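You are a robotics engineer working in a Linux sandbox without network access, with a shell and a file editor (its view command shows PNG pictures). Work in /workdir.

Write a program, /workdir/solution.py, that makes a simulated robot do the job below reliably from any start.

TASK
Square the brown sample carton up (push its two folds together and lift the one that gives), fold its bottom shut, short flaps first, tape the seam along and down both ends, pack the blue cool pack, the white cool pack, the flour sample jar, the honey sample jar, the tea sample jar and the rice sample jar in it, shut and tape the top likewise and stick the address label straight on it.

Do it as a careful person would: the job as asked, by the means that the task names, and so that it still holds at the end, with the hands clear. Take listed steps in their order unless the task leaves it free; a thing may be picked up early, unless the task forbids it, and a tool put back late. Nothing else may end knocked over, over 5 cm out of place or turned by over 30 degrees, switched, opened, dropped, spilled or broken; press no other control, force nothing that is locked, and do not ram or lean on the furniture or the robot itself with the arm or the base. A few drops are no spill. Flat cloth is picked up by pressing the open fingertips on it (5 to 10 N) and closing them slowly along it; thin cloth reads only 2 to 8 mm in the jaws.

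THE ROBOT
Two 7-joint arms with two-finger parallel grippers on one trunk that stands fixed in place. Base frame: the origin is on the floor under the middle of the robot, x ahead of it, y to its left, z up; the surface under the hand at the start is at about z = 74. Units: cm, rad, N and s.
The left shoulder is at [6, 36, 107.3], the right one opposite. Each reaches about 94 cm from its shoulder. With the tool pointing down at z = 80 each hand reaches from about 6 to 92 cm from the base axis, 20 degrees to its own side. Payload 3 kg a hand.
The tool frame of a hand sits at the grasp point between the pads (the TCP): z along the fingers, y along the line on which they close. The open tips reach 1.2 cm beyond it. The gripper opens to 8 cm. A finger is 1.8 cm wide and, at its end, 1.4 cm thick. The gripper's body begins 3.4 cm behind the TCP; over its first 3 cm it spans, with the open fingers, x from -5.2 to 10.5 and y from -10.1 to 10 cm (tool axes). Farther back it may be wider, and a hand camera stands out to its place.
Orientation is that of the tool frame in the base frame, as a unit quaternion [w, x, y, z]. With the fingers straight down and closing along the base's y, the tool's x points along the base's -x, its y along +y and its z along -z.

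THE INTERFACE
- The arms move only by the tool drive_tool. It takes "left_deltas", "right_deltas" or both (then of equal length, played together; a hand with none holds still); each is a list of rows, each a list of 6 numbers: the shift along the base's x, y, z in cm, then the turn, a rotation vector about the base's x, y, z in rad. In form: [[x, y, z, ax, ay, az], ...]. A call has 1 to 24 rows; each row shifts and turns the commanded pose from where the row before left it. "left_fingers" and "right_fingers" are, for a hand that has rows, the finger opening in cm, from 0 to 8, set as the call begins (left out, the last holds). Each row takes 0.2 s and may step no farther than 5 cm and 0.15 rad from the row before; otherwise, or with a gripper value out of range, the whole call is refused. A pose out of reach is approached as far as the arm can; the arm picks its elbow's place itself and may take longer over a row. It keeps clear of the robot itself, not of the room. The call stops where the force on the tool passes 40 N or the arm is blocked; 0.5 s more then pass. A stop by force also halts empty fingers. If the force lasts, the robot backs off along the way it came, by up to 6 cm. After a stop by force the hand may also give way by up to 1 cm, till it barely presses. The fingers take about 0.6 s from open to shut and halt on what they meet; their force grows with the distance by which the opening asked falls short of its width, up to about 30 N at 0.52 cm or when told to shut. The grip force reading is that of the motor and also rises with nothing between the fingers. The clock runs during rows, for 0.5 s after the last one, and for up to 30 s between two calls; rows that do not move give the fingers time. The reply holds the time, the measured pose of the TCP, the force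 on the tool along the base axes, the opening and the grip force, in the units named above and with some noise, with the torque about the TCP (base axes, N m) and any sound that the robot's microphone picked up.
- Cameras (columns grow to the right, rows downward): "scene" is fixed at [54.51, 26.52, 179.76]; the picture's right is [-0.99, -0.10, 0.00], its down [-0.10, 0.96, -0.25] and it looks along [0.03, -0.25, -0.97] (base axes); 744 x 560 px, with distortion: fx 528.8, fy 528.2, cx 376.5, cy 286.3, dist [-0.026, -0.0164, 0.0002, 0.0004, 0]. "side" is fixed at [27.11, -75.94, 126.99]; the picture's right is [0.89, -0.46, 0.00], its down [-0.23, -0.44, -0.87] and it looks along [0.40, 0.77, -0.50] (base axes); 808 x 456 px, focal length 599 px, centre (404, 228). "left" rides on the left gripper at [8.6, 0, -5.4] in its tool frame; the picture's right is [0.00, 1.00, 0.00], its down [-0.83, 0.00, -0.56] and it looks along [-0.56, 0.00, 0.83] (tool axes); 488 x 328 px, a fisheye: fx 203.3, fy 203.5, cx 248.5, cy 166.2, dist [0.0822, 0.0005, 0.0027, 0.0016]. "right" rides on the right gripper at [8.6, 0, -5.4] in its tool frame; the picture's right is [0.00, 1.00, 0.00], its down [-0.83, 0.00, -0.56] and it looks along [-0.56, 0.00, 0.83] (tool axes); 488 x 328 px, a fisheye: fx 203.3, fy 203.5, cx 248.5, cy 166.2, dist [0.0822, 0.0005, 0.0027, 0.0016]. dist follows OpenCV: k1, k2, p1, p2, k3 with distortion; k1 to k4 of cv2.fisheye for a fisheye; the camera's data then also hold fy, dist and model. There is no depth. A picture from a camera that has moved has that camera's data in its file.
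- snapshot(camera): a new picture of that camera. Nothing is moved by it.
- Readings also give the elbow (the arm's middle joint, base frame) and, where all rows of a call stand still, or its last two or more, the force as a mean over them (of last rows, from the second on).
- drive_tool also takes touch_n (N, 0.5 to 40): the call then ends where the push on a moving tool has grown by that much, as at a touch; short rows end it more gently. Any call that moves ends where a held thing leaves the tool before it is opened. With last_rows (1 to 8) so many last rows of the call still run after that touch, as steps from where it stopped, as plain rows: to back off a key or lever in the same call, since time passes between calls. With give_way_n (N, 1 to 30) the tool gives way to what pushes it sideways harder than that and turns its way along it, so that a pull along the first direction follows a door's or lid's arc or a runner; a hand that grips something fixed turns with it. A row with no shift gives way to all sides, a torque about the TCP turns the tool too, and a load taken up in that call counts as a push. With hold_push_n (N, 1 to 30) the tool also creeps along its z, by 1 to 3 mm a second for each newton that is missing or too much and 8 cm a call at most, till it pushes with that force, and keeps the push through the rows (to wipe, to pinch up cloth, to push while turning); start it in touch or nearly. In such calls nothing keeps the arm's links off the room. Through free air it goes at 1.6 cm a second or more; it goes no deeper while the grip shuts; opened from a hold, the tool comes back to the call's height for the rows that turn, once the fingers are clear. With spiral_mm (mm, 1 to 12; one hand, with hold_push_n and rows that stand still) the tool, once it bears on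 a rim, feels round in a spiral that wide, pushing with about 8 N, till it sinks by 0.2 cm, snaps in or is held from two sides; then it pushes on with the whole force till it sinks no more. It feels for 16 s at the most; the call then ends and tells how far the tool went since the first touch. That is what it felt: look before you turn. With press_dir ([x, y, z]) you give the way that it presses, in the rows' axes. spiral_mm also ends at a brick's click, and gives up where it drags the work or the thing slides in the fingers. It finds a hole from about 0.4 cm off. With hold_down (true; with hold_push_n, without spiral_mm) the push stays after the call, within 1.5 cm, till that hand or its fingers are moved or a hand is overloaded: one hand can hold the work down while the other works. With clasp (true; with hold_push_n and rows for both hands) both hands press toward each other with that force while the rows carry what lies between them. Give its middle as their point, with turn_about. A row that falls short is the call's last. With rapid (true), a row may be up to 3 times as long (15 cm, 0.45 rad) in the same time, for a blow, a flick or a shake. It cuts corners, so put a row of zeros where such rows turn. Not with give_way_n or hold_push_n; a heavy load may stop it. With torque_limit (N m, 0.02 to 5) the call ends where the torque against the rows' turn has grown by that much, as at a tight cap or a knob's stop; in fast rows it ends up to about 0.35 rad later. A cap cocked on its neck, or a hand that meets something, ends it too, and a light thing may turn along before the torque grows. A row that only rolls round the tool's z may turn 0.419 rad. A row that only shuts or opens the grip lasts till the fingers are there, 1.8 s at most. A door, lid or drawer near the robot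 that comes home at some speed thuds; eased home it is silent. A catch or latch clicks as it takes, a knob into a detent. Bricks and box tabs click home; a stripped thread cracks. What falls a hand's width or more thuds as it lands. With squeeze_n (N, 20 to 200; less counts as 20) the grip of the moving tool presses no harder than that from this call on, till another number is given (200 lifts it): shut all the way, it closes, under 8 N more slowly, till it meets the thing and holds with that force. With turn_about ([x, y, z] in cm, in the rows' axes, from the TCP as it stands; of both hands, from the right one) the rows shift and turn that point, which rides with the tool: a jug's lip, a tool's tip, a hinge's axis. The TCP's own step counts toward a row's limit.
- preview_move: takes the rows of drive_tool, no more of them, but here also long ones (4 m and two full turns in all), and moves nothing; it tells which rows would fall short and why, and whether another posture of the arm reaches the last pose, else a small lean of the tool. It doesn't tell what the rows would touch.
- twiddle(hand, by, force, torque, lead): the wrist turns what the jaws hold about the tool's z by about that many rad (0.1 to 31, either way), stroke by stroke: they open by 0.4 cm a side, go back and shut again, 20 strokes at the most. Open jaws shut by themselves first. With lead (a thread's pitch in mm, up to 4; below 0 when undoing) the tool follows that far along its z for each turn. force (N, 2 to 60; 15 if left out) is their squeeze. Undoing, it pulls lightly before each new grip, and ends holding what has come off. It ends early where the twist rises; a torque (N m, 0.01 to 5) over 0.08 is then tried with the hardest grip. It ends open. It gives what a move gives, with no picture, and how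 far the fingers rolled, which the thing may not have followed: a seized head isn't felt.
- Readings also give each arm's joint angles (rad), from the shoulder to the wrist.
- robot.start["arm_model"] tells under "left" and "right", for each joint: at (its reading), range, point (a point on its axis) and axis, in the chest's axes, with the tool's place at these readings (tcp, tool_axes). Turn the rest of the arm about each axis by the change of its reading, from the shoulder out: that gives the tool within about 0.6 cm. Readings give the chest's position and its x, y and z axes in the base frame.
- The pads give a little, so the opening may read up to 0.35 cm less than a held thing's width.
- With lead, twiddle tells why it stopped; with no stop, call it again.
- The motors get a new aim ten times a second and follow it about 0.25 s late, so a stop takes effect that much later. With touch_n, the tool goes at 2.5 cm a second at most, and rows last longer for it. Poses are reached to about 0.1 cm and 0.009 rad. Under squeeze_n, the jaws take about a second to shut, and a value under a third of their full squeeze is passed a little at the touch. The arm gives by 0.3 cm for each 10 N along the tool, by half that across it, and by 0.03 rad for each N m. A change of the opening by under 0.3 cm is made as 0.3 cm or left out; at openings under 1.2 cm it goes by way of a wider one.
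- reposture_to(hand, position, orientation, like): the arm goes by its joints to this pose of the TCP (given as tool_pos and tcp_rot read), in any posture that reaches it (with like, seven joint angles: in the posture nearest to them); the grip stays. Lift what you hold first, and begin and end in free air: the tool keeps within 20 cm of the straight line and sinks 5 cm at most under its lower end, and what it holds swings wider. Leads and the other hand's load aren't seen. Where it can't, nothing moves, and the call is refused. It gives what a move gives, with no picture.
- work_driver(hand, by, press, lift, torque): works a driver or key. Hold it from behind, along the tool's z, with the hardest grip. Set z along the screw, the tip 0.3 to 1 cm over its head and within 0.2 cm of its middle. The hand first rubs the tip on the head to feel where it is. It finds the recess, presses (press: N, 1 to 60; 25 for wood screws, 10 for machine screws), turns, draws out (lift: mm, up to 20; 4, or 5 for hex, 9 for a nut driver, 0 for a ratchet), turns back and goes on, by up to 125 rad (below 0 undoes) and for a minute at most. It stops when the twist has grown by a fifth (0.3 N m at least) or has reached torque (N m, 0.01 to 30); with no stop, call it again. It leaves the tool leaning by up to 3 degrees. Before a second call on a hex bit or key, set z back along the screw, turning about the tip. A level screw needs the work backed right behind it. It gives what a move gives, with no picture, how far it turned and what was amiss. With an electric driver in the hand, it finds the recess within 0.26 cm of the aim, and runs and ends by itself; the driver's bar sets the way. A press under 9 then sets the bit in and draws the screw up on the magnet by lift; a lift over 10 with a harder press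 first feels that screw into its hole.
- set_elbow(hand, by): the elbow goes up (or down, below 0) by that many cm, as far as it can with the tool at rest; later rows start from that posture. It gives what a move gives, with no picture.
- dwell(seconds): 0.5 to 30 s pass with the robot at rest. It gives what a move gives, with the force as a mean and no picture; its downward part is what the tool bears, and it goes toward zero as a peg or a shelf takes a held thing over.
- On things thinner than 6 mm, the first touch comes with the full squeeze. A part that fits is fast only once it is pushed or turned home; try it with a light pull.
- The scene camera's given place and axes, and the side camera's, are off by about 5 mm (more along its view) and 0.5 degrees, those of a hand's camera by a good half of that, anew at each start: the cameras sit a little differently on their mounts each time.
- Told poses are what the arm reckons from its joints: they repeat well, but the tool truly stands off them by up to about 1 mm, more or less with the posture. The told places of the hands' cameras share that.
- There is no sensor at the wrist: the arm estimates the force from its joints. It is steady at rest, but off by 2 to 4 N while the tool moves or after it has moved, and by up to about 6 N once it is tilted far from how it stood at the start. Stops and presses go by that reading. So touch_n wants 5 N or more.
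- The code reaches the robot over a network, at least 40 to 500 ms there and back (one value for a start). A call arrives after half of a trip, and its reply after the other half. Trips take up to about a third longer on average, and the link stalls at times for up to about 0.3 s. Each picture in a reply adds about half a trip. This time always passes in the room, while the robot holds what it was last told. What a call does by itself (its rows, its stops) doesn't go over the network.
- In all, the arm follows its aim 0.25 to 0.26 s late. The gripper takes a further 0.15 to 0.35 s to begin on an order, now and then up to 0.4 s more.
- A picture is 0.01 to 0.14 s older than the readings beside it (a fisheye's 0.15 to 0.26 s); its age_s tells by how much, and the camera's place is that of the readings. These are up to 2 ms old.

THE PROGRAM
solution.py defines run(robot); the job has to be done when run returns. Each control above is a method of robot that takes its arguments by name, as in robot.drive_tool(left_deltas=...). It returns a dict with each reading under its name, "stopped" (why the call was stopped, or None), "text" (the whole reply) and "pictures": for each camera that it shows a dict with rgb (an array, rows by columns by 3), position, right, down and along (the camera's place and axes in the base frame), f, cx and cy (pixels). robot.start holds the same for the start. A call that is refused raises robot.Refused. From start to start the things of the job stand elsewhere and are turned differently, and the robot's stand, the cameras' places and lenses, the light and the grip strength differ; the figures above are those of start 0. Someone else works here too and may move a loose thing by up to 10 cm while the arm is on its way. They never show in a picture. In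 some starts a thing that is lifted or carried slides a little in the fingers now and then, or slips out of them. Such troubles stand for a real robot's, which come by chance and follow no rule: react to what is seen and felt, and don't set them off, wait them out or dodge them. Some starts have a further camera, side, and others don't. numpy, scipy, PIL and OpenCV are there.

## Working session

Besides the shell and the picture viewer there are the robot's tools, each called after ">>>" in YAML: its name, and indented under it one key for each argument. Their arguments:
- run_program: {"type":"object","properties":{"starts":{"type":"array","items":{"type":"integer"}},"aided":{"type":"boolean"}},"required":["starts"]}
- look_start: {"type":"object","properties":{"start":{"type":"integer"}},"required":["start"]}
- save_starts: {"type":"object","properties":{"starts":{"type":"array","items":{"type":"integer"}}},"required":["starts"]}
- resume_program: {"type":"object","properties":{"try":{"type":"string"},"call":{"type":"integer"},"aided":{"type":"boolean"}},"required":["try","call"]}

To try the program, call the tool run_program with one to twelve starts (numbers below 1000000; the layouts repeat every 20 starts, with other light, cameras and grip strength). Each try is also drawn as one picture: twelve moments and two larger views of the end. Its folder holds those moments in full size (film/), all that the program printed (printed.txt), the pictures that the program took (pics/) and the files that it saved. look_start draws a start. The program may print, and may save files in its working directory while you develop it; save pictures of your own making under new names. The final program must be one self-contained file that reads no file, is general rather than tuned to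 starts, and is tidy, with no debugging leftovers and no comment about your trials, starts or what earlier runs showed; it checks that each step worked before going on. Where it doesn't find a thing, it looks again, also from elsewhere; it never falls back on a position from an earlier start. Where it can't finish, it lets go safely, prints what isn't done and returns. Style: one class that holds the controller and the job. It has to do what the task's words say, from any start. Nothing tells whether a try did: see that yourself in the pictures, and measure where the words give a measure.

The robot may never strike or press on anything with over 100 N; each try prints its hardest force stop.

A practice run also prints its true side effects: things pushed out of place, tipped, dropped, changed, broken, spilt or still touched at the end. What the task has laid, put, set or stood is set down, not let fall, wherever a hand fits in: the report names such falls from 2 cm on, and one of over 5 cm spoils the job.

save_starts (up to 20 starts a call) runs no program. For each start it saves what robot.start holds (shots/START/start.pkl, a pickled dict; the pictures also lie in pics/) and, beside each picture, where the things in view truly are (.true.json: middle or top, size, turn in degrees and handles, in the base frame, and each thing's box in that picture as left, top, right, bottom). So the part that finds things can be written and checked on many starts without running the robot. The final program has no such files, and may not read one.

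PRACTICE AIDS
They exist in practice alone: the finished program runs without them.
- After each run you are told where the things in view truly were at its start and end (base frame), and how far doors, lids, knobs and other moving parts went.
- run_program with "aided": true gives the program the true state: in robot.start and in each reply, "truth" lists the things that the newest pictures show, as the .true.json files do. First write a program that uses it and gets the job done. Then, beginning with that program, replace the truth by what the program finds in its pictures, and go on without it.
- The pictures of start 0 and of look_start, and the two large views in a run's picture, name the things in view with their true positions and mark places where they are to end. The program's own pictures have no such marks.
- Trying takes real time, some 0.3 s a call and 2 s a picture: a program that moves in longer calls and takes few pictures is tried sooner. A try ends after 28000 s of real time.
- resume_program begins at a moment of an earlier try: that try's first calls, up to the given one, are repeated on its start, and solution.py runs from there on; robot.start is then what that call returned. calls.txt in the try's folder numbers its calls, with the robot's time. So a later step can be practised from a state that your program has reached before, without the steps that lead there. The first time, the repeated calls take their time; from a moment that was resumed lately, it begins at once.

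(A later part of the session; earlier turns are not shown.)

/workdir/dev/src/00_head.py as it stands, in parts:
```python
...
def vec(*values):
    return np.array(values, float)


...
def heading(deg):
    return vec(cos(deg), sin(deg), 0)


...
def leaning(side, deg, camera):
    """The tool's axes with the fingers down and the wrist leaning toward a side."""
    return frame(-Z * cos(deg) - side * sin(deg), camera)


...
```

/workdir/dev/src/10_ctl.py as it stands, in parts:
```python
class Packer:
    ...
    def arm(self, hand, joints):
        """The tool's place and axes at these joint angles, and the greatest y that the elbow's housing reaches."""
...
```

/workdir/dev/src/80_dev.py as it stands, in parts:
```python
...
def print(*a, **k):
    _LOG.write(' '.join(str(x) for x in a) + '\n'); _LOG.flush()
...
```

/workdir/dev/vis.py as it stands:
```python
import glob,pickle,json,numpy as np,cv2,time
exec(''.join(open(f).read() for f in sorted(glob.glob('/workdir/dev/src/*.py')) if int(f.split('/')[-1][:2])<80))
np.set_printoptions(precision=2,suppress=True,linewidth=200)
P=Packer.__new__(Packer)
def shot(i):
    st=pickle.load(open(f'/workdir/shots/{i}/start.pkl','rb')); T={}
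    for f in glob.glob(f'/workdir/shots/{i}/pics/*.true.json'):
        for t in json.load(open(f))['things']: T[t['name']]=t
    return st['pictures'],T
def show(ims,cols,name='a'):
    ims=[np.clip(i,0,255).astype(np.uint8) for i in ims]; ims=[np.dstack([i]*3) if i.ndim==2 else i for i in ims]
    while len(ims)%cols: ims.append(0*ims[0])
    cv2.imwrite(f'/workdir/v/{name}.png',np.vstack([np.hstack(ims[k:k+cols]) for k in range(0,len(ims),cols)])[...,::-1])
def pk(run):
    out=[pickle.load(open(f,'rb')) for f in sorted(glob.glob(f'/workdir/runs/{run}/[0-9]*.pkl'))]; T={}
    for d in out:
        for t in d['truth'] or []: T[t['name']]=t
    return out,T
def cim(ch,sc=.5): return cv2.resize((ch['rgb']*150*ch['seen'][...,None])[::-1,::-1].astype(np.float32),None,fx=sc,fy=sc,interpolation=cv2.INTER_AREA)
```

```bash
cd /workdir/dev; for r in 115 117 119; do echo "## $r"; grep -B4 -A16 "gun has slipped" ../runs/061_start$r/log.txt | sed -E 's/ (fb|kb|lb|rb|lw)=[0-9]+//g; s/ C\[[^ ]*//; s/; the comm.*//' | cut -c1-170; done; python3 - <<'E'
from vis import *
ims=[]
for r in (115,117,119):
    fs=sorted(glob.glob(f'/workdir/runs/061_start{r}/[0-9]*.pkl'))
    n=[int(l[1:l.index(']')]) for l in open(f'/workdir/runs/061_start{r}/log.txt').read().split('gun has slipped')[0].split('\n') if l.startswith('[')][-1]
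    f=[f for f in fs if int(f.split('/')[-1][:3])>n][0]; d=pickle.load(open(f,'rb')); ims.append(d['pic']['rgb']); print(f,[t for t in d['truth'] if 'gun' in t['name']])
show(ims,3)
E
```

```text
## 115
[535] 1147s tape2 R[37.4,-27.7,95.2] F[-1,0,-6] w2.2g44 G[-3.4,1.7,0.0]t89 ft=90 kt=90 lt=90 rt=90 | ~snap
[536] 1150s tape2 R[33.8,-29.0,104.8] F[3,0,-6] w2.2g44 G[-3.4,1.7,0.0]t89 ft=90 kt=90 lt=90 rt=90
[537] 1152s tape2 R[45.7,-43.9,104.8] F[3,1,-5] w2.2g44 G[-3.4,1.7,0.0]t89 ft=90 kt=90 lt=90 rt=90
[538] 1153s tape2 L[55.5,-12.8,87.9] F[0,0,-2] w8.0 G[-3.4,1.8,-0.0]t90 ft=90 kt=90 lt=90 rt=90
Mishap: the tape gun has slipped
[539] 1161s tape2 L[55.6,-12.8,88.0] F[-1,0,0] w8.0 R[71.8,-47.1,98.1] F[2,2,0] w0.0g33 ft=90 kt=90 lt=90 rt=90
[540] 1163s tape2 R[71.8,-47.1,98.1] F[2,2,0] w2.5 ft=90 kt=90 lt=90 rt=90
[541] 1164s tape2 R[71.7,-47.1,101.2] F[1,1,0] w2.5 ft=90 kt=90 lt=90 rt=90
[542] 1165s tape2 R[71.7,-47.1,106.0] F[1,1,-1] w2.5 ft=90 kt=90 lt=90 rt=90
[543] 1167s tape2 L[55.6,-12.8,88.0] F[0,0,0] w8.0 ft=90 kt=90 lt=90 rt=90
[544] 1168s tape2 L[55.4,-12.1,90.9] F[-1,0,-1] w8.0 ft=90 kt=90 lt=90 rt=90
[545] 1170s tape2 L[55.3,-12.1,106.0] F[1,-1,0] w8.0 ft=90 kt=90 lt=90 rt=90
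[546] 1172s tape2 L[55.3,-12.2,110.0] F[0,-1,-1] w8.0 R[71.8,-47.1,109.9] F[1,1,0] w2.5 ft=90 kt=90 lt=90 rt=90
   MOVED red tape gun [ 64.1 -64.4  76.9] -> [ 78.8 -64.   76.7] yaw 3.0 tilt 176
[547] 1174s tape2 L[48.0,28.1,110.0] F[0,-1,1] w8.0 R[71.8,-47.1,109.9] F[0,1,0] w2.5 ft=90 kt=90 lt=90 rt=90
[548] 1177s tape2 L[48.0,28.0,110.0] F[0,-1,1] w8.0 R[48.1,-47.9,110.0] F[2,2,-1] w2.5 ft=90 kt=90 lt=90
[549] 1180s tape2 L[48.0,28.0,110.0] F[0,-1,1] w8.0 R[67.8,-47.0,106.0] F[0,1,0] w2.5 ft=90 kt=90 lt=90 rt=90
[550] 1181s tape2 R[67.8,-47.2,100.0] F[1,2,1] w8.0 ft=90 kt=90 lt=90 rt=90
   note spot tape gun 0.25 [ 83.  -65.5 337.1] None err [  0.8  -2.7 -25.9] 
[552] 1184s tape2 R[67.8,-47.2,110.0] F[1,2,0] w8.0 ft=90 kt=90 lt=90 rt=90
[553] 1186s tape2 L[48.0,28.0,110.0] F[-1,-1,1] w8.0 R[48.0,-48.0,110.0] F[0,2,0] w8.0 ft=90 kt=90 lt=90
## 117
[192] 407s tape R[36.3,-27.6,103.8] F[-3,0,-1] w2.2g23 G[-3.7,1.6,0.1]t89 | ~snap
[193] 410s tape R[32.3,-29.0,113.4] F[0,1,-1] w2.2g23 G[-3.7,1.7,0.1]t89
[194] 412s tape R[44.1,-43.9,113.4] F[-2,0,0] w2.2g23 G[-3.7,1.7,0.1]t89
[195] 413s tape L[54.4,-12.9,96.3] F[-2,0,1] w8.0 G[-3.7,1.7,0.1]t89
Mishap: the tape gun has slipped
[196] 420s tape L[54.4,-12.9,96.3] F[0,0,0] w8.0 R[60.2,-65.7,106.3] F[-1,1,1] w0.0g18
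[197] 422s tape R[60.2,-65.7,106.3] F[-1,1,0] w2.5
[198] 424s tape R[60.2,-65.8,109.2] F[-1,2,-1] w2.5
[199] 425s tape R[60.2,-65.7,109.3] F[-1,2,0] w2.5
[200] 427s tape L[54.4,-12.9,96.3] F[0,0,0] w8.0
[201] 428s tape L[54.2,-12.3,99.2] F[0,2,1] w8.0
[202] 429s tape L[54.2,-12.3,106.0] F[-1,-1,1] w8.0
[203] 430s tape L[54.2,-12.3,110.0] F[-2,1,0] w8.0 R[60.2,-65.7,109.9] F[0,0,-1] w2.5
   MOVED red tape gun [ 64.3 -64.2  76.9] -> [ 48.5 -69.4  76.7] yaw 92.0 tilt 176
[204] 433s tape L[48.0,28.1,110.0] F[-1,0,2] w8.0 R[60.2,-65.7,110.0] F[-1,1,0] w2.5
[205] 435s tape L[48.0,28.0,110.0] F[0,-1,0] w8.0 R[48.0,-48.0,110.0] F[0,1,1] w2.5
[206] 437s tape L[48.0,28.0,110.0] F[0,-1,1] w8.0 R[56.2,-65.7,106.0] F[0,1,1] w2.5
[207] 439s tape R[56.1,-65.6,100.1] F[-1,1,-1] w8.0
   note spot tape gun 0.18 [ 49.4 -66.1  65.7] None err [  2.1  -0.2 -26.3] 
[209] 442s tape R[56.2,-65.7,110.0] F[0,1,0] w8.0
[210] 444s tape L[48.0,28.0,110.0] F[0,0,2] w8.0 R[47.9,-48.0,110.0] F[0,1,-1] w8.0
## 119
[204] 364s tape R[36.0,-27.6,103.4] F[-3,0,-2] w2.3g21 G[-3.8,1.6,-0.0]t89 | ~snap
[205] 367s tape R[31.5,-29.3,113.0] F[0,1,-1] w2.3g21 G[-3.8,1.6,-0.0]t89
[206] 369s tape R[43.3,-44.1,113.0] F[0,2,-1] w2.3g21 G[-3.8,1.5,-0.0]t89
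[207] 370s tape L[54.4,-12.9,96.4] F[-1,-2,-1] w8.0 G[-3.8,1.5,-0.1]t89
Mishap: the tape gun has slipped
   MOVED red tape gun [ 50.6 -64.2  76.9] -> [ 50.5 -71.6  76.7] yaw 29.0 tilt 176
[208] 377s tape L[54.4,-12.9,96.4] F[-2,-2,-1] w8.0 R[46.9,-66.0,91.4] F[-1,-1,1] w0.0g17
[209] 379s tape R[46.9,-66.0,91.4] F[-1,-1,1] w2.5
[210] 380s tape R[46.8,-66.0,94.4] F[0,0,0] w2.5
[211] 382s tape R[46.9,-66.1,106.0] F[0,1,0] w2.5
[212] 383s tape L[54.4,-12.9,96.4] F[-2,-2,-1] w8.0
[213] 384s tape L[54.1,-12.3,99.3] F[-2,1,0] w8.0
[214] 385s tape L[54.2,-12.3,106.0] F[-2,-1,-2] w8.0
[215] 387s tape L[54.1,-12.3,110.0] F[-2,0,0] w8.0 R[46.9,-66.0,109.9] F[1,1,0] w2.5
[216] 389s tape L[48.0,28.0,110.0] F[-3,-1,0] w8.0 R[46.9,-66.0,109.9] F[0,1,0] w2.5
[217] 391s tape L[48.0,28.0,110.0] F[-3,0,1] w8.0 R[48.0,-48.1,110.0] F[0,0,1] w2.5
[218] 393s tape L[48.0,28.0,110.0] F[-3,0,1] w8.0 R[42.9,-65.9,106.0] F[-1,1,0] w2.5
[219] 395s tape R[42.8,-66.0,100.0] F[0,0,1] w8.0
   note spot tape gun 0.23 [ 54.  -70.7 362.8] None err [  0.9  -1.7 -26.2] 
[221] 397s tape R[42.8,-66.0,110.0] F[-1,0,0] w8.0
[222] 398s tape L[48.0,28.0,110.0] F[-2,-1,1] w8.0 R[48.0,-48.0,110.0] F[0,0,0] w8.0
/workdir/runs/061_start115/551_tape2_right.pkl [{'name': 'red tape gun', 'centre': [78.8, -64.0, 76.7], 'size': [30.7, 12.5, 5.8], 'yaw': 3.0, 'tilt': 176, 'foot_top_z': [72.7, 80.8], 'handles': [[69.4, -62.8, 76.1]]}]
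/workdir/runs/061_start117/208_tape_right.pkl [{'name': 'red tape gun', 'centre': [48.5, -69.4, 76.7], 'size': [30.7, 12.5, 5.8], 'yaw': 92.0, 'tilt': 176, 'foot_top_z': [72.7, 80.8], 'handles': [[47.1, -78.8, 76.1]]}]
/workdir/runs/061_start119/220_tape_right.pkl [{'name': 'red tape gun', 'centre': [50.5, -71.6, 76.7], 'size': [30.7, 12.5, 5.8], 'yaw': 29.0, 'tilt': 176, 'foot_top_z': [72.7, 80.8], 'handles': [[41.5, -74.5, 76.1]]}]
```

View /workdir/v/a.png

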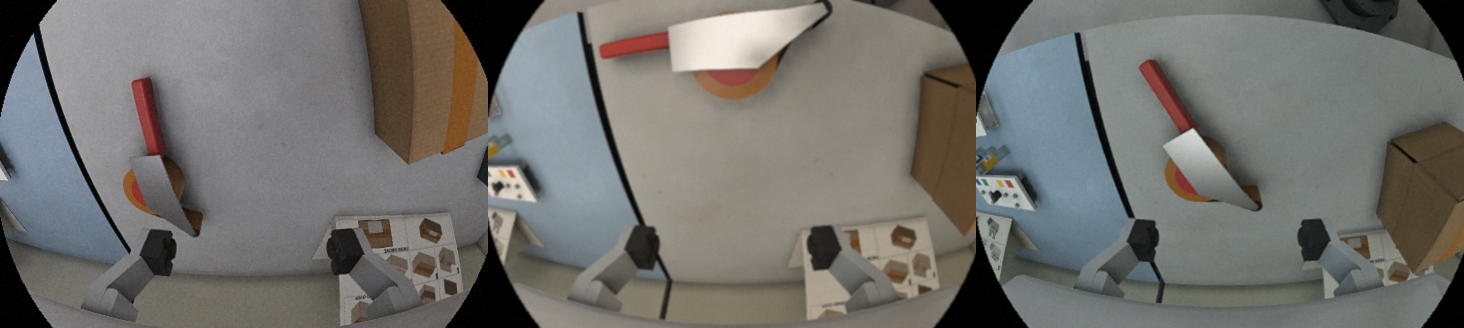

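```bash
cd /workdir/dev; ./lf 061_start114 label 200 | head -12 | sed -E 's/ C\[[^ ]*//'; grep "note table" ../runs/061_start114/log.txt; ./lf 061_start116 label 170 | head -24| sed -E 's/ C\[[^ ]*//'; ./lf 061_start106 white 190 | head -30| sed -E 's/ C\[[^ ]*//';  ./lf 061_start106 tape2 210 | grep -m1 -B6 Mishap | sed -E 's/ C\[[^ ]*//'; ./lf 061_start106 tape 210 | grep -A22 "rips top" | sed -E 's/ C\[[^ ]*//'
```

```text
== label at call 527 qL [ 0.2 -0.4 -0.   2.4  0.   1.1  0.2] qR [-0.3 -0.4  0.   2.4  0.   1.1 -0.3]
528 L[62.5,21.7,106.0] F[1,1,0] w8.0 R[48.0,-48.0,110.0] F[-2,-1,-1] w8.0 ft=90 kt=90 lt=90
529 L[62.6,21.7,102.0] F[-1,1,0] w8.0 kt=90 lt=90
   note spot label 0.67 [ 66.6  21.7 -31.7] None err [-0.3  0.1 -0.7] 
531 L[62.8,22.2,96.6] F[3,2,5] w8.0 elb0.8 R[48.0,-47.9,110.1] F[0,0,-1] w8.0 kt=90 lt=90 | the left forearm leant on something,up to 54 N | hardest press of base,trunk or arm
Mishap: stopped (left hand): the arm was blocked (forearm on something outside)
532 L[62.8,22.1,96.6] F[3,2,4] w8.0 elb0.7 R[48.0,-47.9,110.0] F[0,0,-1] w8.0 kt=90 lt=90 | hardest press of base,trunk or arm so far: 35 N
533 R[48.0,-47.9,110.0] F[0,0,-1] w8.0 kt=90 lt=90 | hardest press of base,trunk or arm so far: 35 N
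534 R[48.0,-48.0,113.0] F[-2,-2,-2] w8.0 ft=90 kt=90 lt=90 | hardest press of base,trunk or arm so far: 35 N
535 R[48.0,-48.0,113.0] F[-2,-2,-1] w8.0 ft=90 kt=90 lt=90 | hardest press of base,trunk or arm so far: 35 N
536 L[62.8,22.1,96.6] F[3,2,4] w8.0 elb0.7 ft=90 kt=90 lt=90 | hardest press of base,trunk or arm so far: 35 N
537 L[60.6,23.0,98.4] F[3,2,2] w8.0 elb1.1 ft=90 kt=90 lt=90 | hardest press of base,trunk or arm so far: 35 N
   note table 30.39999999999994 61.20000000000206 83.79999999999976
== label at call 521 qL [ 0.2 -0.4  0.   2.4  0.   1.1  0.2] qR [-0.3 -0.4  0.   2.4 -0.   1.1 -0.3]
522 L[61.9,21.6,106.1] F[-1,1,0] w8.0 R[48.0,-48.0,110.0] F[1,0,-1] w8.0 ft=90 kt=90 lt=90
523 L[62.0,21.5,101.9] F[-2,0,0] w8.0 ft=90 kt=90 lt=90
   note spot label 0.68 [65.5 21.6  0.2] None err [-0.7  0.1  0.2] 
525 L[57.6,21.5,97.4] F[-2,-1,0] w8.0 R[48.0,-48.0,110.0] F[0,1,-1] w8.0 ft=90 kt=90 lt=90
526 L[59.1,21.6,84.0] F[0,-1,2] w4.0 ft=90 kt=90 lt=90
527 L[61.5,21.6,82.1] F[-2,0,2] w4.0 ft=90 kt=90 lt=90
   MOVED address label [67.  21.5 81.5] -> [67.4 21.5 82.6] yaw -90.0 tilt 0
528 L[61.5,21.5,84.0] F[-6,0,10] w0.0g41 ft=90 kt=90 lt=90
   MOVED address label [67.4 21.5 82.6] -> [66.2 21.5 83.3] yaw -90.0 tilt 17
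529 L[60.5,21.6,85.5] F[-2,-1,0] w0.0g41 ft=90 kt=90 lt=90
   MOVED address label [66.2 21.5 83.3] -> [59.9 21.6 96.1] yaw -90.0 tilt 49
530 L[55.5,21.6,100.6] F[-2,0,0] w0.0g41 ft=90 kt=90 lt=90
   MOVED address label [59.9 21.6 96.1] -> [ 58.3 -15.3  89.4] yaw -70.0 tilt 56
531 L[54.7,-16.6,94.4] F[-3,-2,2] w0.0g41 ft=90 kt=90 lt=90 rt=90
   MOVED address label [ 58.3 -15.3  89.4] -> [ 56.7 -15.9  86. ] yaw -70.0 tilt 3
532 L[51.3,-17.7,88.0] F[0,3,0] w0.0g40 ft=90 kt=90 lt=90 rt=90
533 L[51.2,-17.7,88.0] F[-3,1,-1] w1.5 ft=90 kt=90 lt=90 rt=90
   MOVED address label [ 56.4 -15.9  85.8] -> [ 53.5 -17.   86.5] yaw -68.0 tilt 21
534 L[48.5,-18.8,89.5] F[-3,0,0] w1.5 ft=90 kt=90 lt=90 rt=90
   MOVED address label [ 53.5 -17.   86.5] -> [ 50.8 -18.   92.1] yaw -69.0 tilt 52
535 L[47.4,-19.2,97.4] F[-1,0,1] w1.5 ft=90 kt=90 lt=90 rt=90
   MOVED address label [ 50.8 -18.   92.1] -> [ 50.5 -18.  104.5] yaw -69.0 tilt 56
536 L[47.3,-19.2,110.0] F[-2,0,2] w1.5 ft=90 kt=90 lt=90 rt=90
== white at call 281 qL [ 0.8  0.9  0.1  0.7 -0.1  1.5  0.8] qR [-0.3 -0.4 -0.   2.4 -0.   1.1 -0.3]
282 L[34.6,30.2,106.0] F[0,-2,2] w8.0 R[48.0,-48.0,110.0] F[0,0,1] w8.0
283 L[34.6,30.1,95.0] F[1,-1,0] w8.0 !q4:2.94
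   note spot flour sample jar 0.71 [28.9  2.9 57.9] None err [-0.2  0.   0. ] 
   note spot honey sample jar 0.49 [44.5  6.3 52.5] None err [-0.1  0.   0. ] 
   note spot tea sample jar 0.66 [28.8 12.4 61.2] None err [-0.1  0.   0. ] 
   note spot rice sample jar 0.7 [32.7 22.2 43.1] None err [-0.   0.1  0. ] 
   note spot white cool pack 0.76 [ 35.5  29.8 -13.3] None err [ 0.1 -0.2 -0.3] 
   note grasp -0.08 [34.59 30.04 76.1 ] 166.70 6.4
285 L[34.6,30.1,106.0] F[0,-1,-1] w8.0
286 L[35.4,29.8,106.0] F[0,-1,0] w8.0 R[48.0,-48.0,110.0] F[-1,1,1] w8.0
287 L[35.4,29.8,78.4] F[1,-1,2] w1.5 !q4:2.98
288 L[35.5,29.8,77.8] F[1,-1,0] w1.5 !q4:2.97
289 L[35.5,29.8,77.6] F[2,-1,1] w1.5 !q4:2.97 | stopped in row 2 (left hand): the force on the tool passed its limit at 40 N (the readings are from after the stop)
Mishap: stopped in row 2 (left hand): the force on the tool passed its limit at 40 N (the readings are from after the stop)
290 L[35.5,29.8,77.6] F[2,-1,1] w1.5 !q4:2.96 R[48.0,-48.0,110.0] F[-1,1,1] w8.0
291 R[48.0,-48.0,110.0] F[-1,0,1] w8.0
292 R[48.0,-48.0,113.0] F[0,1,2] w8.0
293 R[48.0,-48.0,113.0] F[0,2,2] w8.0
294 L[35.5,29.8,77.6] F[2,-1,1] w2.5 !q4:2.97
295 L[35.4,29.9,80.6] F[-1,-2,-1] w2.5 !q4:3.01
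296 L[35.4,29.8,106.0] F[0,-1,0] w2.5
297 L[35.5,29.8,110.0] F[1,-2,-1] w2.5 R[48.0,-48.0,113.0] F[0,2,2] w8.0
298 L[48.0,28.0,110.0] F[-1,-2,1] w2.5 R[48.0,-48.0,113.0] F[1,2,3] w8.0
299 L[48.0,28.0,110.0] F[0,-2,1] w2.5 R[48.0,-48.0,110.0] F[0,0,2] w8.0
300 L[48.0,28.0,110.0] F[0,-2,1] w2.5 R[38.0,-25.9,117.0] F[1,0,1] w8.0
301 R[38.0,-25.8,117.0] F[1,0,1] w8.0
303 L[48.0,28.0,110.0] F[2,-2,0] w2.5 R[70.0,-14.2,117.0] F[-3,0,1] w8.0
304 R[69.9,-14.2,117.0] F[-3,0,0] w8.0
   note carton 0.51 [ 0.17  0.44 -0.62] true [ 0.1 -0.1  0. ]
543 L[46.5,-12.8,85.8] F[0,0,11] w8.0 G[-3.4,1.8,-0.1]t90 ft=90 kt=90 lt=90 rt=90
544 L[46.5,-12.8,85.8] F[-1,2,15] w8.0 G[-3.4,1.8,-0.1]t90 ft=90 kt=90 lt=90 rt=90
545 R[34.9,-25.3,100.7] F[0,-1,8] w2.2g41 G[-3.4,1.9,-0.0]t90 ft=90 kt=90 lt=90 rt=90 | ~rip,rip,rip,rip
546 R[27.0,-28.2,98.6] F[0,0,8] w2.2g41 G[-3.4,1.8,-0.1]t90 ft=90 kt=90 lt=90 rt=90 | ~rip,rip
   note rips top 9 0.4
547 R[25.3,-29.2,98.0] F[3,0,-4] w2.2g41 !q4:2.85 G[-3.5,1.6,-0.1]t89 ft=90 kt=90 lt=90 rt=90 | the right upper arm leant on something,up to 37 N | hardest press of base,trunk or arm so
Mishap: stopped in row 8 (right hand): the force on the tool passed its limit at 42 N (the readings are from after the stop)
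   note rips top 8 0.4
184 R[24.2,-29.2,106.8] F[-1,-2,1] w2.2g41 !q4:2.87 G[-3.5,1.8,-0.1]t90
   note gauge [-0.01 -0.85 -0.5 ] -0.06
186 R[24.1,-29.3,104.9] F[-1,-2,-1] w2.5g41 !q4:2.87 G[-3.6,1.2,0.1]t91 | the right upper arm leant on something,up to 10 N
187 R[24.3,-29.2,104.9] F[-2,-1,-2] w2.5g41 !q4:2.87 G[-3.6,1.2,0.0]t91
188 R[24.5,-29.1,104.9] F[-1,-1,-2] w2.4g41 !q4:2.87 G[-3.6,1.3,0.0]t91
189 R[24.7,-29.0,104.9] F[0,-1,-4] w2.4g41 !q4:2.86 G[-3.6,1.3,0.1]t91
190 R[24.9,-29.0,104.9] F[-2,-2,-3] w2.4g41 !q4:2.86 G[-3.6,1.4,0.1]t91
191 R[25.1,-28.9,104.9] F[-2,-1,-3] w2.3g41 !q4:2.86 G[-3.6,1.5,0.1]t91
192 R[25.3,-28.8,104.9] F[-2,-1,-3] w2.3g41 !q4:2.85 G[-3.6,1.5,0.1]t91
193 R[25.5,-28.8,104.9] F[-3,-1,-3] w2.3g41 !q4:2.85 G[-3.5,1.6,0.1]t91
194 R[25.6,-28.7,104.9] F[-3,-1,-3] w2.3g41 !q4:2.85 G[-3.6,1.6,0.1]t91
195 R[25.8,-28.6,104.8] F[-6,-1,-4] w2.3g41 !q4:2.84 G[-3.6,1.6,0.0]t91
196 R[25.9,-28.6,104.8] F[-7,-2,-3] w2.3g41 !q4:2.84 G[-3.6,1.6,0.1]t91 | ~rip
   note roll -1 1.8 heard: rip 5.7
197 R[25.9,-28.5,103.0] F[-6,-3,-3] w2.3g41 !q4:2.84 G[-3.6,1.6,0.1]t91
198 R[26.1,-28.5,103.1] F[-8,-3,-2] w2.3g41 G[-3.6,1.6,0.1]t91
199 R[26.2,-28.4,103.1] F[-9,-3,-2] w2.3g41 G[-3.6,1.6,0.0]t91
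   note roll -2.8 0.4  8.0
200 R[27.0,-28.2,101.9] F[-7,-3,-2] w2.3g41 G[-3.6,1.6,0.1]t91 | ~rip
   note roll -4.6 0.0 heard: rip 5.7
201 R[27.9,-27.8,102.6] F[-6,-3,-2] w2.3g41 G[-3.6,1.6,0.1]t92 | ~snap
202 R[23.1,-29.6,112.2] F[-3,1,-5] w2.2g41 !q4:2.85 G[-3.7,1.6,0.3]t94 | the right upper arm leant on something,up to 13 N
```

```bash
cd /workdir/dev; grep -c leant ../runs/061*/log.txt; for r in 104 112 113 118; do ./lf 061_start$r label 170 | head -20| sed -E 's/ C\[[^ ]*//; s/ (ft|kt|lt|rt)=90//g; s/MOVED address label.*->/   ->/' | sed -n '4p;8,20p' | paste -sd' ' | tr -s ' '; done; ./lf 061_start106 white 150 | grep -A16 "note grasp" | grep -v spot | sed -E 's/ C\[[^ ]*//' | tail -42 | head -30; python3 - <<'E'
from vis import *
import os
ims=[]
for f in sorted(glob.glob('/workdir/runs/061_start116/*_label_*.pkl'))[:4]:
    ims.append(pickle.load(open(f,'rb'))['pic']['rgb'])
d=pickle.load(open(glob.glob('/workdir/runs/061_start116/*_end_*.pkl')[0],'rb'))['pic']['rgb']
ims=[cv2.resize(i,(488,328)) for i in ims[:2]+[d]]
show(ims,3)
E
```

```text
../runs/061_start104/log.txt:0
../runs/061_start106/log.txt:9
../runs/061_start112/log.txt:0
../runs/061_start113/log.txt:0
../runs/061_start114/log.txt:4
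../runs/061_start115/log.txt:0
../runs/061_start116/log.txt:0
../runs/061_start117/log.txt:0
../runs/061_start118/log.txt:0
../runs/061_start119/log.txt:0
 note spot label 0.66 [69.7 21.8 1.2] None err [0.3 0. 0.2] 529 L[65.7,21.6,83.8] F[-3,0,6] w0.0g24 530 L[64.7,21.6,85.6] F[1,0,2] w0.0g24 531 L[59.7,21.5,100.6] F[0,1,1] w0.0g24 532 L[53.6,-16.8,94.5] F[0,-1,2] w0.0g24 533 L[50.2,-17.9,88.0] F[1,0,2] w0.0g24 -> [ 54.5 -16.2 86. ] yaw -70.0 tilt 17 534 L[50.1,-17.9,88.0] F[1,0,2] w1.5 -> [ 54.3 -16.3 84.5] yaw -70.0 tilt 0 535 L[47.3,-19.1,89.5] F[1,-1,1] w1.5 536 L[46.2,-19.4,97.5] F[2,0,1] w1.5 537 L[46.3,-19.4,110.0] F[0,0,0] w1.5 538 L[47.9,28.0,110.0] F[0,-1,0] w1.5 R[48.0,-48.0,110.0] F[1,1,0] w8.0 539 L[48.0,28.0,110.0] F[0,-1,0] w1.5 R[39.9,-25.8,108.6] F[0,-1,-1] w8.0
 note spot label 0.63 [71.1 16.7 -0.3] None err [-0.1 0.2 -0.3] 541 L[67.1,16.8,83.9] F[-4,2,7] w0.0g39 542 L[66.1,16.8,85.6] F[0,2,1] w0.0g39 543 L[61.2,16.8,100.6] F[-1,0,1] w0.0g39 544 L[54.8,-16.6,94.5] F[0,1,2] w0.0g39 545 L[51.4,-17.7,88.0] F[2,1,1] w0.0g39 -> [ 56.1 -16.4 85.9] yaw -70.0 tilt 12 546 L[51.4,-17.7,88.0] F[1,0,2] w1.5 -> [ 55.9 -16.5 84.5] yaw -70.0 tilt 0 547 L[48.5,-18.9,89.5] F[0,2,1] w1.5 548 L[47.4,-19.2,97.5] F[0,0,1] w1.5 549 L[47.4,-19.2,110.1] F[-1,2,2] w1.5 550 L[48.0,28.0,110.0] F[0,-2,0] w1.5 R[48.0,-47.9,110.0] F[-1,0,0] w8.0 551 L[48.0,28.0,109.9] F[-1,-1,0] w1.5 R[41.0,-25.8,108.6] F[-1,1,0] w8.0
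 note spot label 0.66 [62.6 22.9 22. ] None err [-0.1 -0.5 -0. ] 527 L[58.9,21.2,84.0] F[-4,-4,10] w0.0g27 528 L[58.0,21.0,85.6] F[-3,-3,4] w0.0g27 529 L[53.3,19.1,100.7] F[-1,-2,6] w0.0g27 530 L[54.8,-16.7,94.6] F[-2,-4,3] w0.0g28 531 L[51.3,-17.9,88.1] F[0,-5,4] w0.0g27 -> [ 56. -15.6 85.9] yaw -70.0 tilt 10 532 L[51.3,-17.9,88.1] F[-1,-4,4] w1.5 -> [ 55.7 -15.7 84.5] yaw -70.0 tilt 0 533 L[48.5,-18.9,89.5] F[-2,-3,4] w1.5 534 L[47.4,-19.3,97.6] F[-2,-4,3] w1.5 535 L[47.4,-19.4,110.1] F[-1,-2,4] w1.5 536 L[48.0,28.0,110.0] F[0,0,2] w1.5 R[48.0,-48.0,110.0] F[0,-2,0] w8.0 537 L[48.0,28.0,110.0] F[0,0,3] w1.5 R[41.0,-25.8,108.6] F[0,-1,0] w8.0
 note spot label 0.72 [65.9 26.4 0.4] None err [-0.4 -0.1 0.4] 547 L[61.8,26.3,84.0] F[-1,0,6] w0.0g31 !q5:-2.75 548 L[60.9,26.3,85.6] F[1,1,0] w0.0g31 !q5:-2.73 549 L[55.9,26.3,100.6] F[0,1,-1] w0.0g31 550 L[54.7,-16.6,94.5] F[-2,0,1] w0.0g31 551 L[51.2,-17.8,88.1] F[0,0,1] w0.0g30 -> [ 55.9 -15.9 85.9] yaw -70.0 tilt 10 552 L[51.2,-17.8,88.1] F[0,0,0] w1.5 -> [ 55.6 -16. 84.6] yaw -70.0 tilt 1 553 L[48.4,-18.9,89.5] F[-1,0,-1] w1.5 554 L[47.3,-19.3,97.6] F[0,-1,0] w1.5 555 L[47.3,-19.3,110.2] F[0,-1,0] w1.5 556 L[48.0,28.1,110.0] F[0,0,1] w1.5 R[48.0,-47.9,110.0] F[-1,0,2] w8.0 557 L[48.0,28.0,110.1] F[1,0,1] w1.5 R[41.0,-25.8,108.6] F[0,-1,1] w8.0
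316 R[48.0,-48.0,110.0] F[-2,0,1] w8.0
317 R[48.0,-48.0,113.0] F[-1,0,1] w8.0
318 R[48.0,-48.0,113.0] F[-1,0,1] w8.0
319 L[35.5,29.9,77.6] F[0,-2,-1] w2.5 !q4:2.97
320 L[35.5,30.0,80.6] F[0,-2,-1] w2.5 !q4:3.01
321 L[35.5,29.9,106.0] F[-2,-1,0] w2.5
322 L[35.5,29.9,110.0] F[-1,-3,2] w2.5 R[48.0,-48.0,113.0] F[0,1,0] w8.0
323 L[48.0,28.0,110.0] F[-1,-1,1] w2.5 R[48.0,-48.0,113.0] F[0,1,0] w8.0
324 L[47.9,28.0,110.0] F[-1,-1,1] w2.5 R[48.0,-48.0,110.0] F[0,0,0] w8.0
--
   note grasp -0.13 [34.62 30.1  76.1 ] 165.87 6.4
335 L[34.6,30.1,106.1] F[0,-3,0] w8.0
336 L[35.5,29.9,106.0] F[0,-1,0] w8.0 R[48.0,-48.0,110.0] F[0,-1,0] w8.0
337 L[35.6,29.9,78.3] F[1,0,1] w1.5 !q4:2.98
338 L[35.6,29.9,77.7] F[0,-2,2] w1.5 !q4:2.98
339 L[35.5,29.9,77.6] F[0,-1,6] w1.5 !q4:2.98
340 L[35.5,29.9,77.6] F[0,-1,9] w1.5 !q4:2.98
341 L[35.5,29.9,77.6] F[-1,0,12] w1.5 !q4:2.98
   MOVED white cool pack [35.4 30.  75.2] -> [37.  31.1 75.2] yaw -103.0 tilt 0
342 L[37.2,31.1,77.6] F[-2,-3,9] w1.5 !q4:2.94
343 L[37.0,31.1,85.3] F[0,-1,-1] w1.5 !q4:3.00
344 L[37.1,31.1,106.0] F[1,-2,0] w1.5
345 L[36.2,31.4,106.0] F[1,-2,0] w1.5 R[48.0,-48.0,110.0] F[-1,0,1] w8.0
346 L[36.1,31.4,95.0] F[-1,-1,0] w8.0 !q4:2.91
--
   note grasp 1.58 [36.13 31.26 76.1 ] 166.27 7.4
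348 L[36.1,31.2,81.6] F[0,-2,2] w7.4 !q4:2.94
349 L[36.2,31.2,76.2] F[0,-2,2] w7.4 !q4:2.89
350 L[36.2,31.2,76.1] F[1,-2,2] w5.0g41 !q4:2.89
351 L[36.1,31.3,79.1] F[2,-3,0] w5.0g40 !q4:2.92
```

View /workdir/v/a.png

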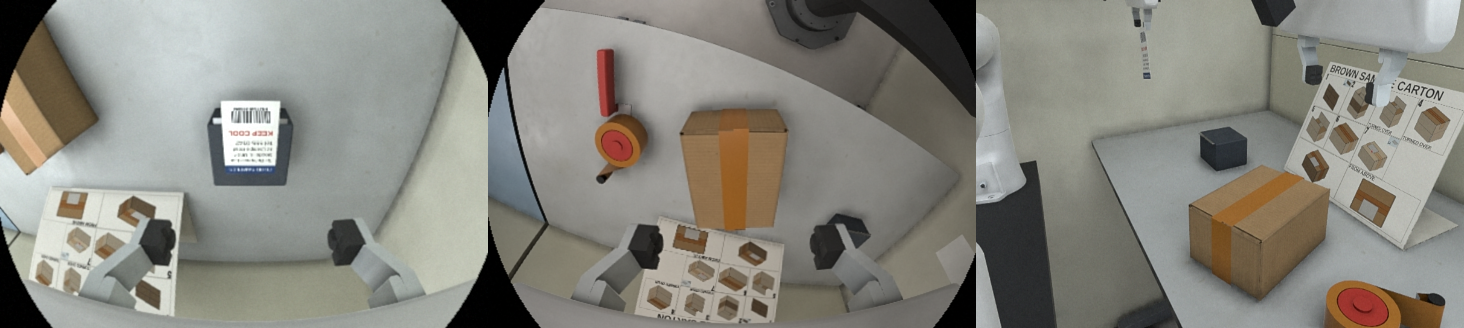

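```bash
cd /workdir/dev; cat > t7.py <<'E'
from vis import *
st=pickle.load(open('/workdir/shots/0/start.pkl','rb')); P.arms=st['arm_model']; P.chest=vec(*st['chest position'])
print(np.array(P.arms['left']['range']).T)
low,high=np.array(P.arms['left']['range']).T+[[.06],[-.06]]
def ik(p,axes,like,wall,w=.2):
    def misfit(j):
        tcp,tool,out=P.arm('left',j); return np.r_[tcp-p,30*Rotation.from_matrix(tool@axes.T).as_rotvec(),w*(j-like),max(out+4-wall,0)]
    j=optimize.least_squares(misfit,np.clip(like,low,high),bounds=(low,high),max_nfev=60).x
    return j,np.linalg.norm(misfit(j)[:6]),P.arm('left',j)[2]
for i in range(20):
    pics,T=shot(i); t=T['address label']; yaw=t['yaw']+90; way=heading(yaw); c=vec(*t['centre'])-.75*way
    out=f"{i} {c[:2].round(0)} yaw {yaw:.0f}"
    for side,likes in ((90,([0,.5,.4,2.3,-2.3,.7,1],[0,.5,-.4,2.3,2.3,.7,-3])),(-90,([0,.5,-.4,2.3,2.3,.7,-1],[0,.5,.4,2.3,-2.3,.7,-2.1]))):
        axes=leaning(-way,52,heading(yaw+side)); f=axes[:,2]; p=c-3.05*way-1.2*f
        for like in likes:
            j,e,o=ik(p-5*f+12*Z,axes,vec(*like),99); j2,e2,o2=ik(p,axes,j,99,.05)
            out+=f" | {side} e{max(e,e2):.1f} out{o:.0f},{o2:.0f} q5 {j[4]:.1f} q6 {j[5]:.1f} q7 {j[6]:.1f}"
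    print(out)
E
python3 t7.py; grep -h "note table" ../runs/061*/log.txt | cut -c1-60 | awk '{printf "%.0f/%.0f/%.0f ",$3,$4,$5}'
```

```text
[[-2.86 -1.73 -2.86  0.1  -2.86 -0.58 -3.65]
 [ 2.86  1.73  2.86  3.04  2.86  3.12  2.08]]
0 [78. 12.] yaw 22 | 90 e0.0 out44,43 q5 -1.6 q6 0.8 q7 0.4 | 90 e2.5 out23,23 q5 2.8 q6 -0.5 q7 -3.3 | -90 e2.5 out23,23 q5 2.8 q6 -0.5 q7 -0.2 | -90 e0.0 out44,44 q5 -1.6 q6 0.8 q7 -2.7
1 [62. 12.] yaw -8 | 90 e0.0 out46,45 q5 -2.3 q6 0.3 q7 0.9 | 90 e3.9 out34,21 q5 0.4 q6 -0.5 q7 -1.4 | -90 e0.0 out27,14 q5 2.8 q6 0.0 q7 -0.5 | -90 e0.0 out46,45 q5 -2.3 q6 0.3 q7 -2.3
2 [74. 18.] yaw 1 | 90 e0.0 out48,49 q5 -2.1 q6 0.3 q7 0.6 | 90 e0.0 out26,19 q5 2.4 q6 -0.0 q7 -3.3 | -90 e0.0 out29,21 q5 2.8 q6 -0.1 q7 -0.6 | -90 e0.0 out48,49 q5 -2.1 q6 0.3 q7 -2.5
3 [61. 14.] yaw -5 | 90 e0.0 out46,45 q5 -2.2 q6 0.3 q7 0.9 | 90 e0.0 out23,12 q5 2.4 q6 0.1 q7 -3.1 | -90 e0.0 out27,13 q5 2.8 q6 0.0 q7 -0.5 | -90 e0.0 out46,46 q5 -2.2 q6 0.3 q7 -2.3
4 [69. 22.] yaw 1 | 90 e0.0 out48,49 q5 -2.3 q6 0.2 q7 0.8 | 90 e0.0 out26,17 q5 2.5 q6 0.1 q7 -3.3 | -90 e0.0 out30,18 q5 2.8 q6 0.0 q7 -0.6 | -90 e0.0 out48,49 q5 -2.3 q6 0.2 q7 -2.3
5 [67. 16.] yaw 0 | 90 e0.0 out46,47 q5 -2.1 q6 0.3 q7 0.7 | 90 e1.9 out35,21 q5 0.9 q6 -0.5 q7 -1.8 | -90 e0.0 out26,16 q5 2.8 q6 -0.0 q7 -0.5 | -90 e0.0 out46,47 q5 -2.1 q6 0.3 q7 -2.4
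6 [56. 15.] yaw -2 | 90 e0.0 out45,44 q5 -2.1 q6 0.3 q7 0.9 | 90 e0.0 out24,12 q5 2.6 q6 0.0 q7 -3.2 | -90 e0.0 out26,12 q5 2.8 q6 -0.0 q7 -0.3 | -90 e0.0 out45,44 q5 -2.1 q6 0.3 q7 -2.3
7 [76. 16.] yaw 0 | 90 e0.0 out48,48 q5 -2.0 q6 0.3 q7 0.5 | 90 e0.0 out27,20 q5 2.4 q6 -0.1 q7 -3.2 | -90 e0.0 out29,22 q5 2.8 q6 -0.1 q7 -0.6 | -90 e0.0 out48,48 q5 -2.0 q6 0.3 q7 -2.6
8 [71. 16.] yaw 25 | 90 e0.0 out45,44 q5 -1.5 q6 0.8 q7 0.5 | 90 e0.5 out22,19 q5 2.8 q6 -0.5 q7 -3.2 | -90 e0.5 out22,19 q5 2.8 q6 -0.5 q7 -0.1 | -90 e0.0 out45,44 q5 -1.5 q6 0.8 q7 -2.6
9 [71. 16.] yaw 0 | 90 e0.0 out47,48 q5 -2.1 q6 0.3 q7 0.7 | 90 e0.0 out25,17 q5 2.5 q6 -0.0 q7 -3.3 | -90 e0.0 out28,18 q5 2.8 q6 -0.1 q7 -0.5 | -90 e0.0 out47,48 q5 -2.1 q6 0.3 q7 -2.5
10 [66. 22.] yaw 0 | 90 e0.0 out48,49 q5 -2.3 q6 0.2 q7 0.9 | 90 e4.1 out36,25 q5 0.4 q6 -0.5 q7 -1.4 | -90 e0.0 out29,16 q5 2.8 q6 0.1 q7 -0.6 | -90 e0.0 out48,49 q5 -2.3 q6 0.2 q7 -2.3
11 [63. 20.] yaw 2 | 90 e0.0 out47,47 q5 -2.2 q6 0.3 q7 0.9 | 90 e3.8 out35,20 q5 0.6 q6 -0.5 q7 -1.5 | -90 e0.0 out27,14 q5 2.8 q6 0.0 q7 -0.4 | -90 e0.0 out47,47 q5 -2.2 q6 0.3 q7 -2.3
12 [71. 16.] yaw 0 | 90 e0.0 out47,48 q5 -2.1 q6 0.3 q7 0.7 | 90 e0.0 out25,17 q5 2.5 q6 -0.0 q7 -3.3 | -90 e0.0 out28,18 q5 2.8 q6 -0.1 q7 -0.5 | -90 e0.0 out47,48 q5 -2.1 q6 0.3 q7 -2.5
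13 [63. 23.] yaw 22 | 90 e0.0 out46,46 q5 -1.7 q6 0.6 q7 0.7 | 90 e0.0 out29,22 q5 1.7 q6 -0.5 q7 -2.2 | -90 e0.0 out22,15 q5 2.8 q6 -0.3 q7 -0.1 | -90 e0.0 out46,46 q5 -1.7 q6 0.6 q7 -2.5
14 [67. 22.] yaw -31 | 90 e0.0 out64,69 q5 -2.8 q6 -0.0 q7 0.5 | 90 e0.0 out33,20 q5 2.1 q6 0.7 q7 -3.6 | -90 e0.0 out47,43 q5 2.1 q6 0.3 q7 -0.8 | -90 e0.0 out64,69 q5 -2.8 q6 -0.0 q7 -2.7
15 [73. 20.] yaw 22 | 90 e0.0 out46,46 q5 -1.6 q6 0.7 q7 0.5 | 90 e0.0 out28,20 q5 2.1 q6 -0.5 q7 -2.8 | -90 e0.0 out24,20 q5 2.6 q6 -0.4 q7 -0.0 | -90 e0.0 out46,46 q5 -1.6 q6 0.7 q7 -2.6
16 [66. 22.] yaw 0 | 90 e0.0 out48,49 q5 -2.3 q6 0.2 q7 0.9 | 90 e4.1 out36,25 q5 0.4 q6 -0.5 q7 -1.4 | -90 e0.0 out29,16 q5 2.8 q6 0.1 q7 -0.6 | -90 e0.0 out48,49 q5 -2.3 q6 0.2 q7 -2.3
17 [76. 15.] yaw 2 | 90 e0.0 out47,47 q5 -1.9 q6 0.4 q7 0.5 | 90 e0.0 out26,19 q5 2.3 q6 -0.1 q7 -3.1 | -90 e0.0 out28,21 q5 2.8 q6 -0.2 q7 -0.5 | -90 e0.0 out47,47 q5 -1.9 q6 0.4 q7 -2.6
18 [66. 26.] yaw 0 | 90 e0.0 out48,50 q5 -2.5 q6 0.2 q7 1.1 | 90 e5.5 out38,31 q5 0.1 q6 -0.5 q7 -1.3 | -90 e0.0 out33,17 q5 2.8 q6 0.1 q7 -0.7 | -90 e0.0 out48,50 q5 -2.6 q6 0.2 q7 -2.1
19 [61. 16.] yaw 0 | 90 e0.0 out46,46 q5 -2.1 q6 0.3 q7 0.8 | 90 e3.1 out34,18 q5 0.7 q6 -0.5 q7 -1.6 | -90 e0.0 out26,13 q5 2.8 q6 -0.0 q7 -0.4 | -90 e0.0 out46,46 q5 -2.1 q6 0.3 q7 -2.3
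35/59/73 20/56/67 40/56/88 30/60/81 30/61/84 45/61/96 35/61/84 40/56/88 35/64/84 30/54/79 
```

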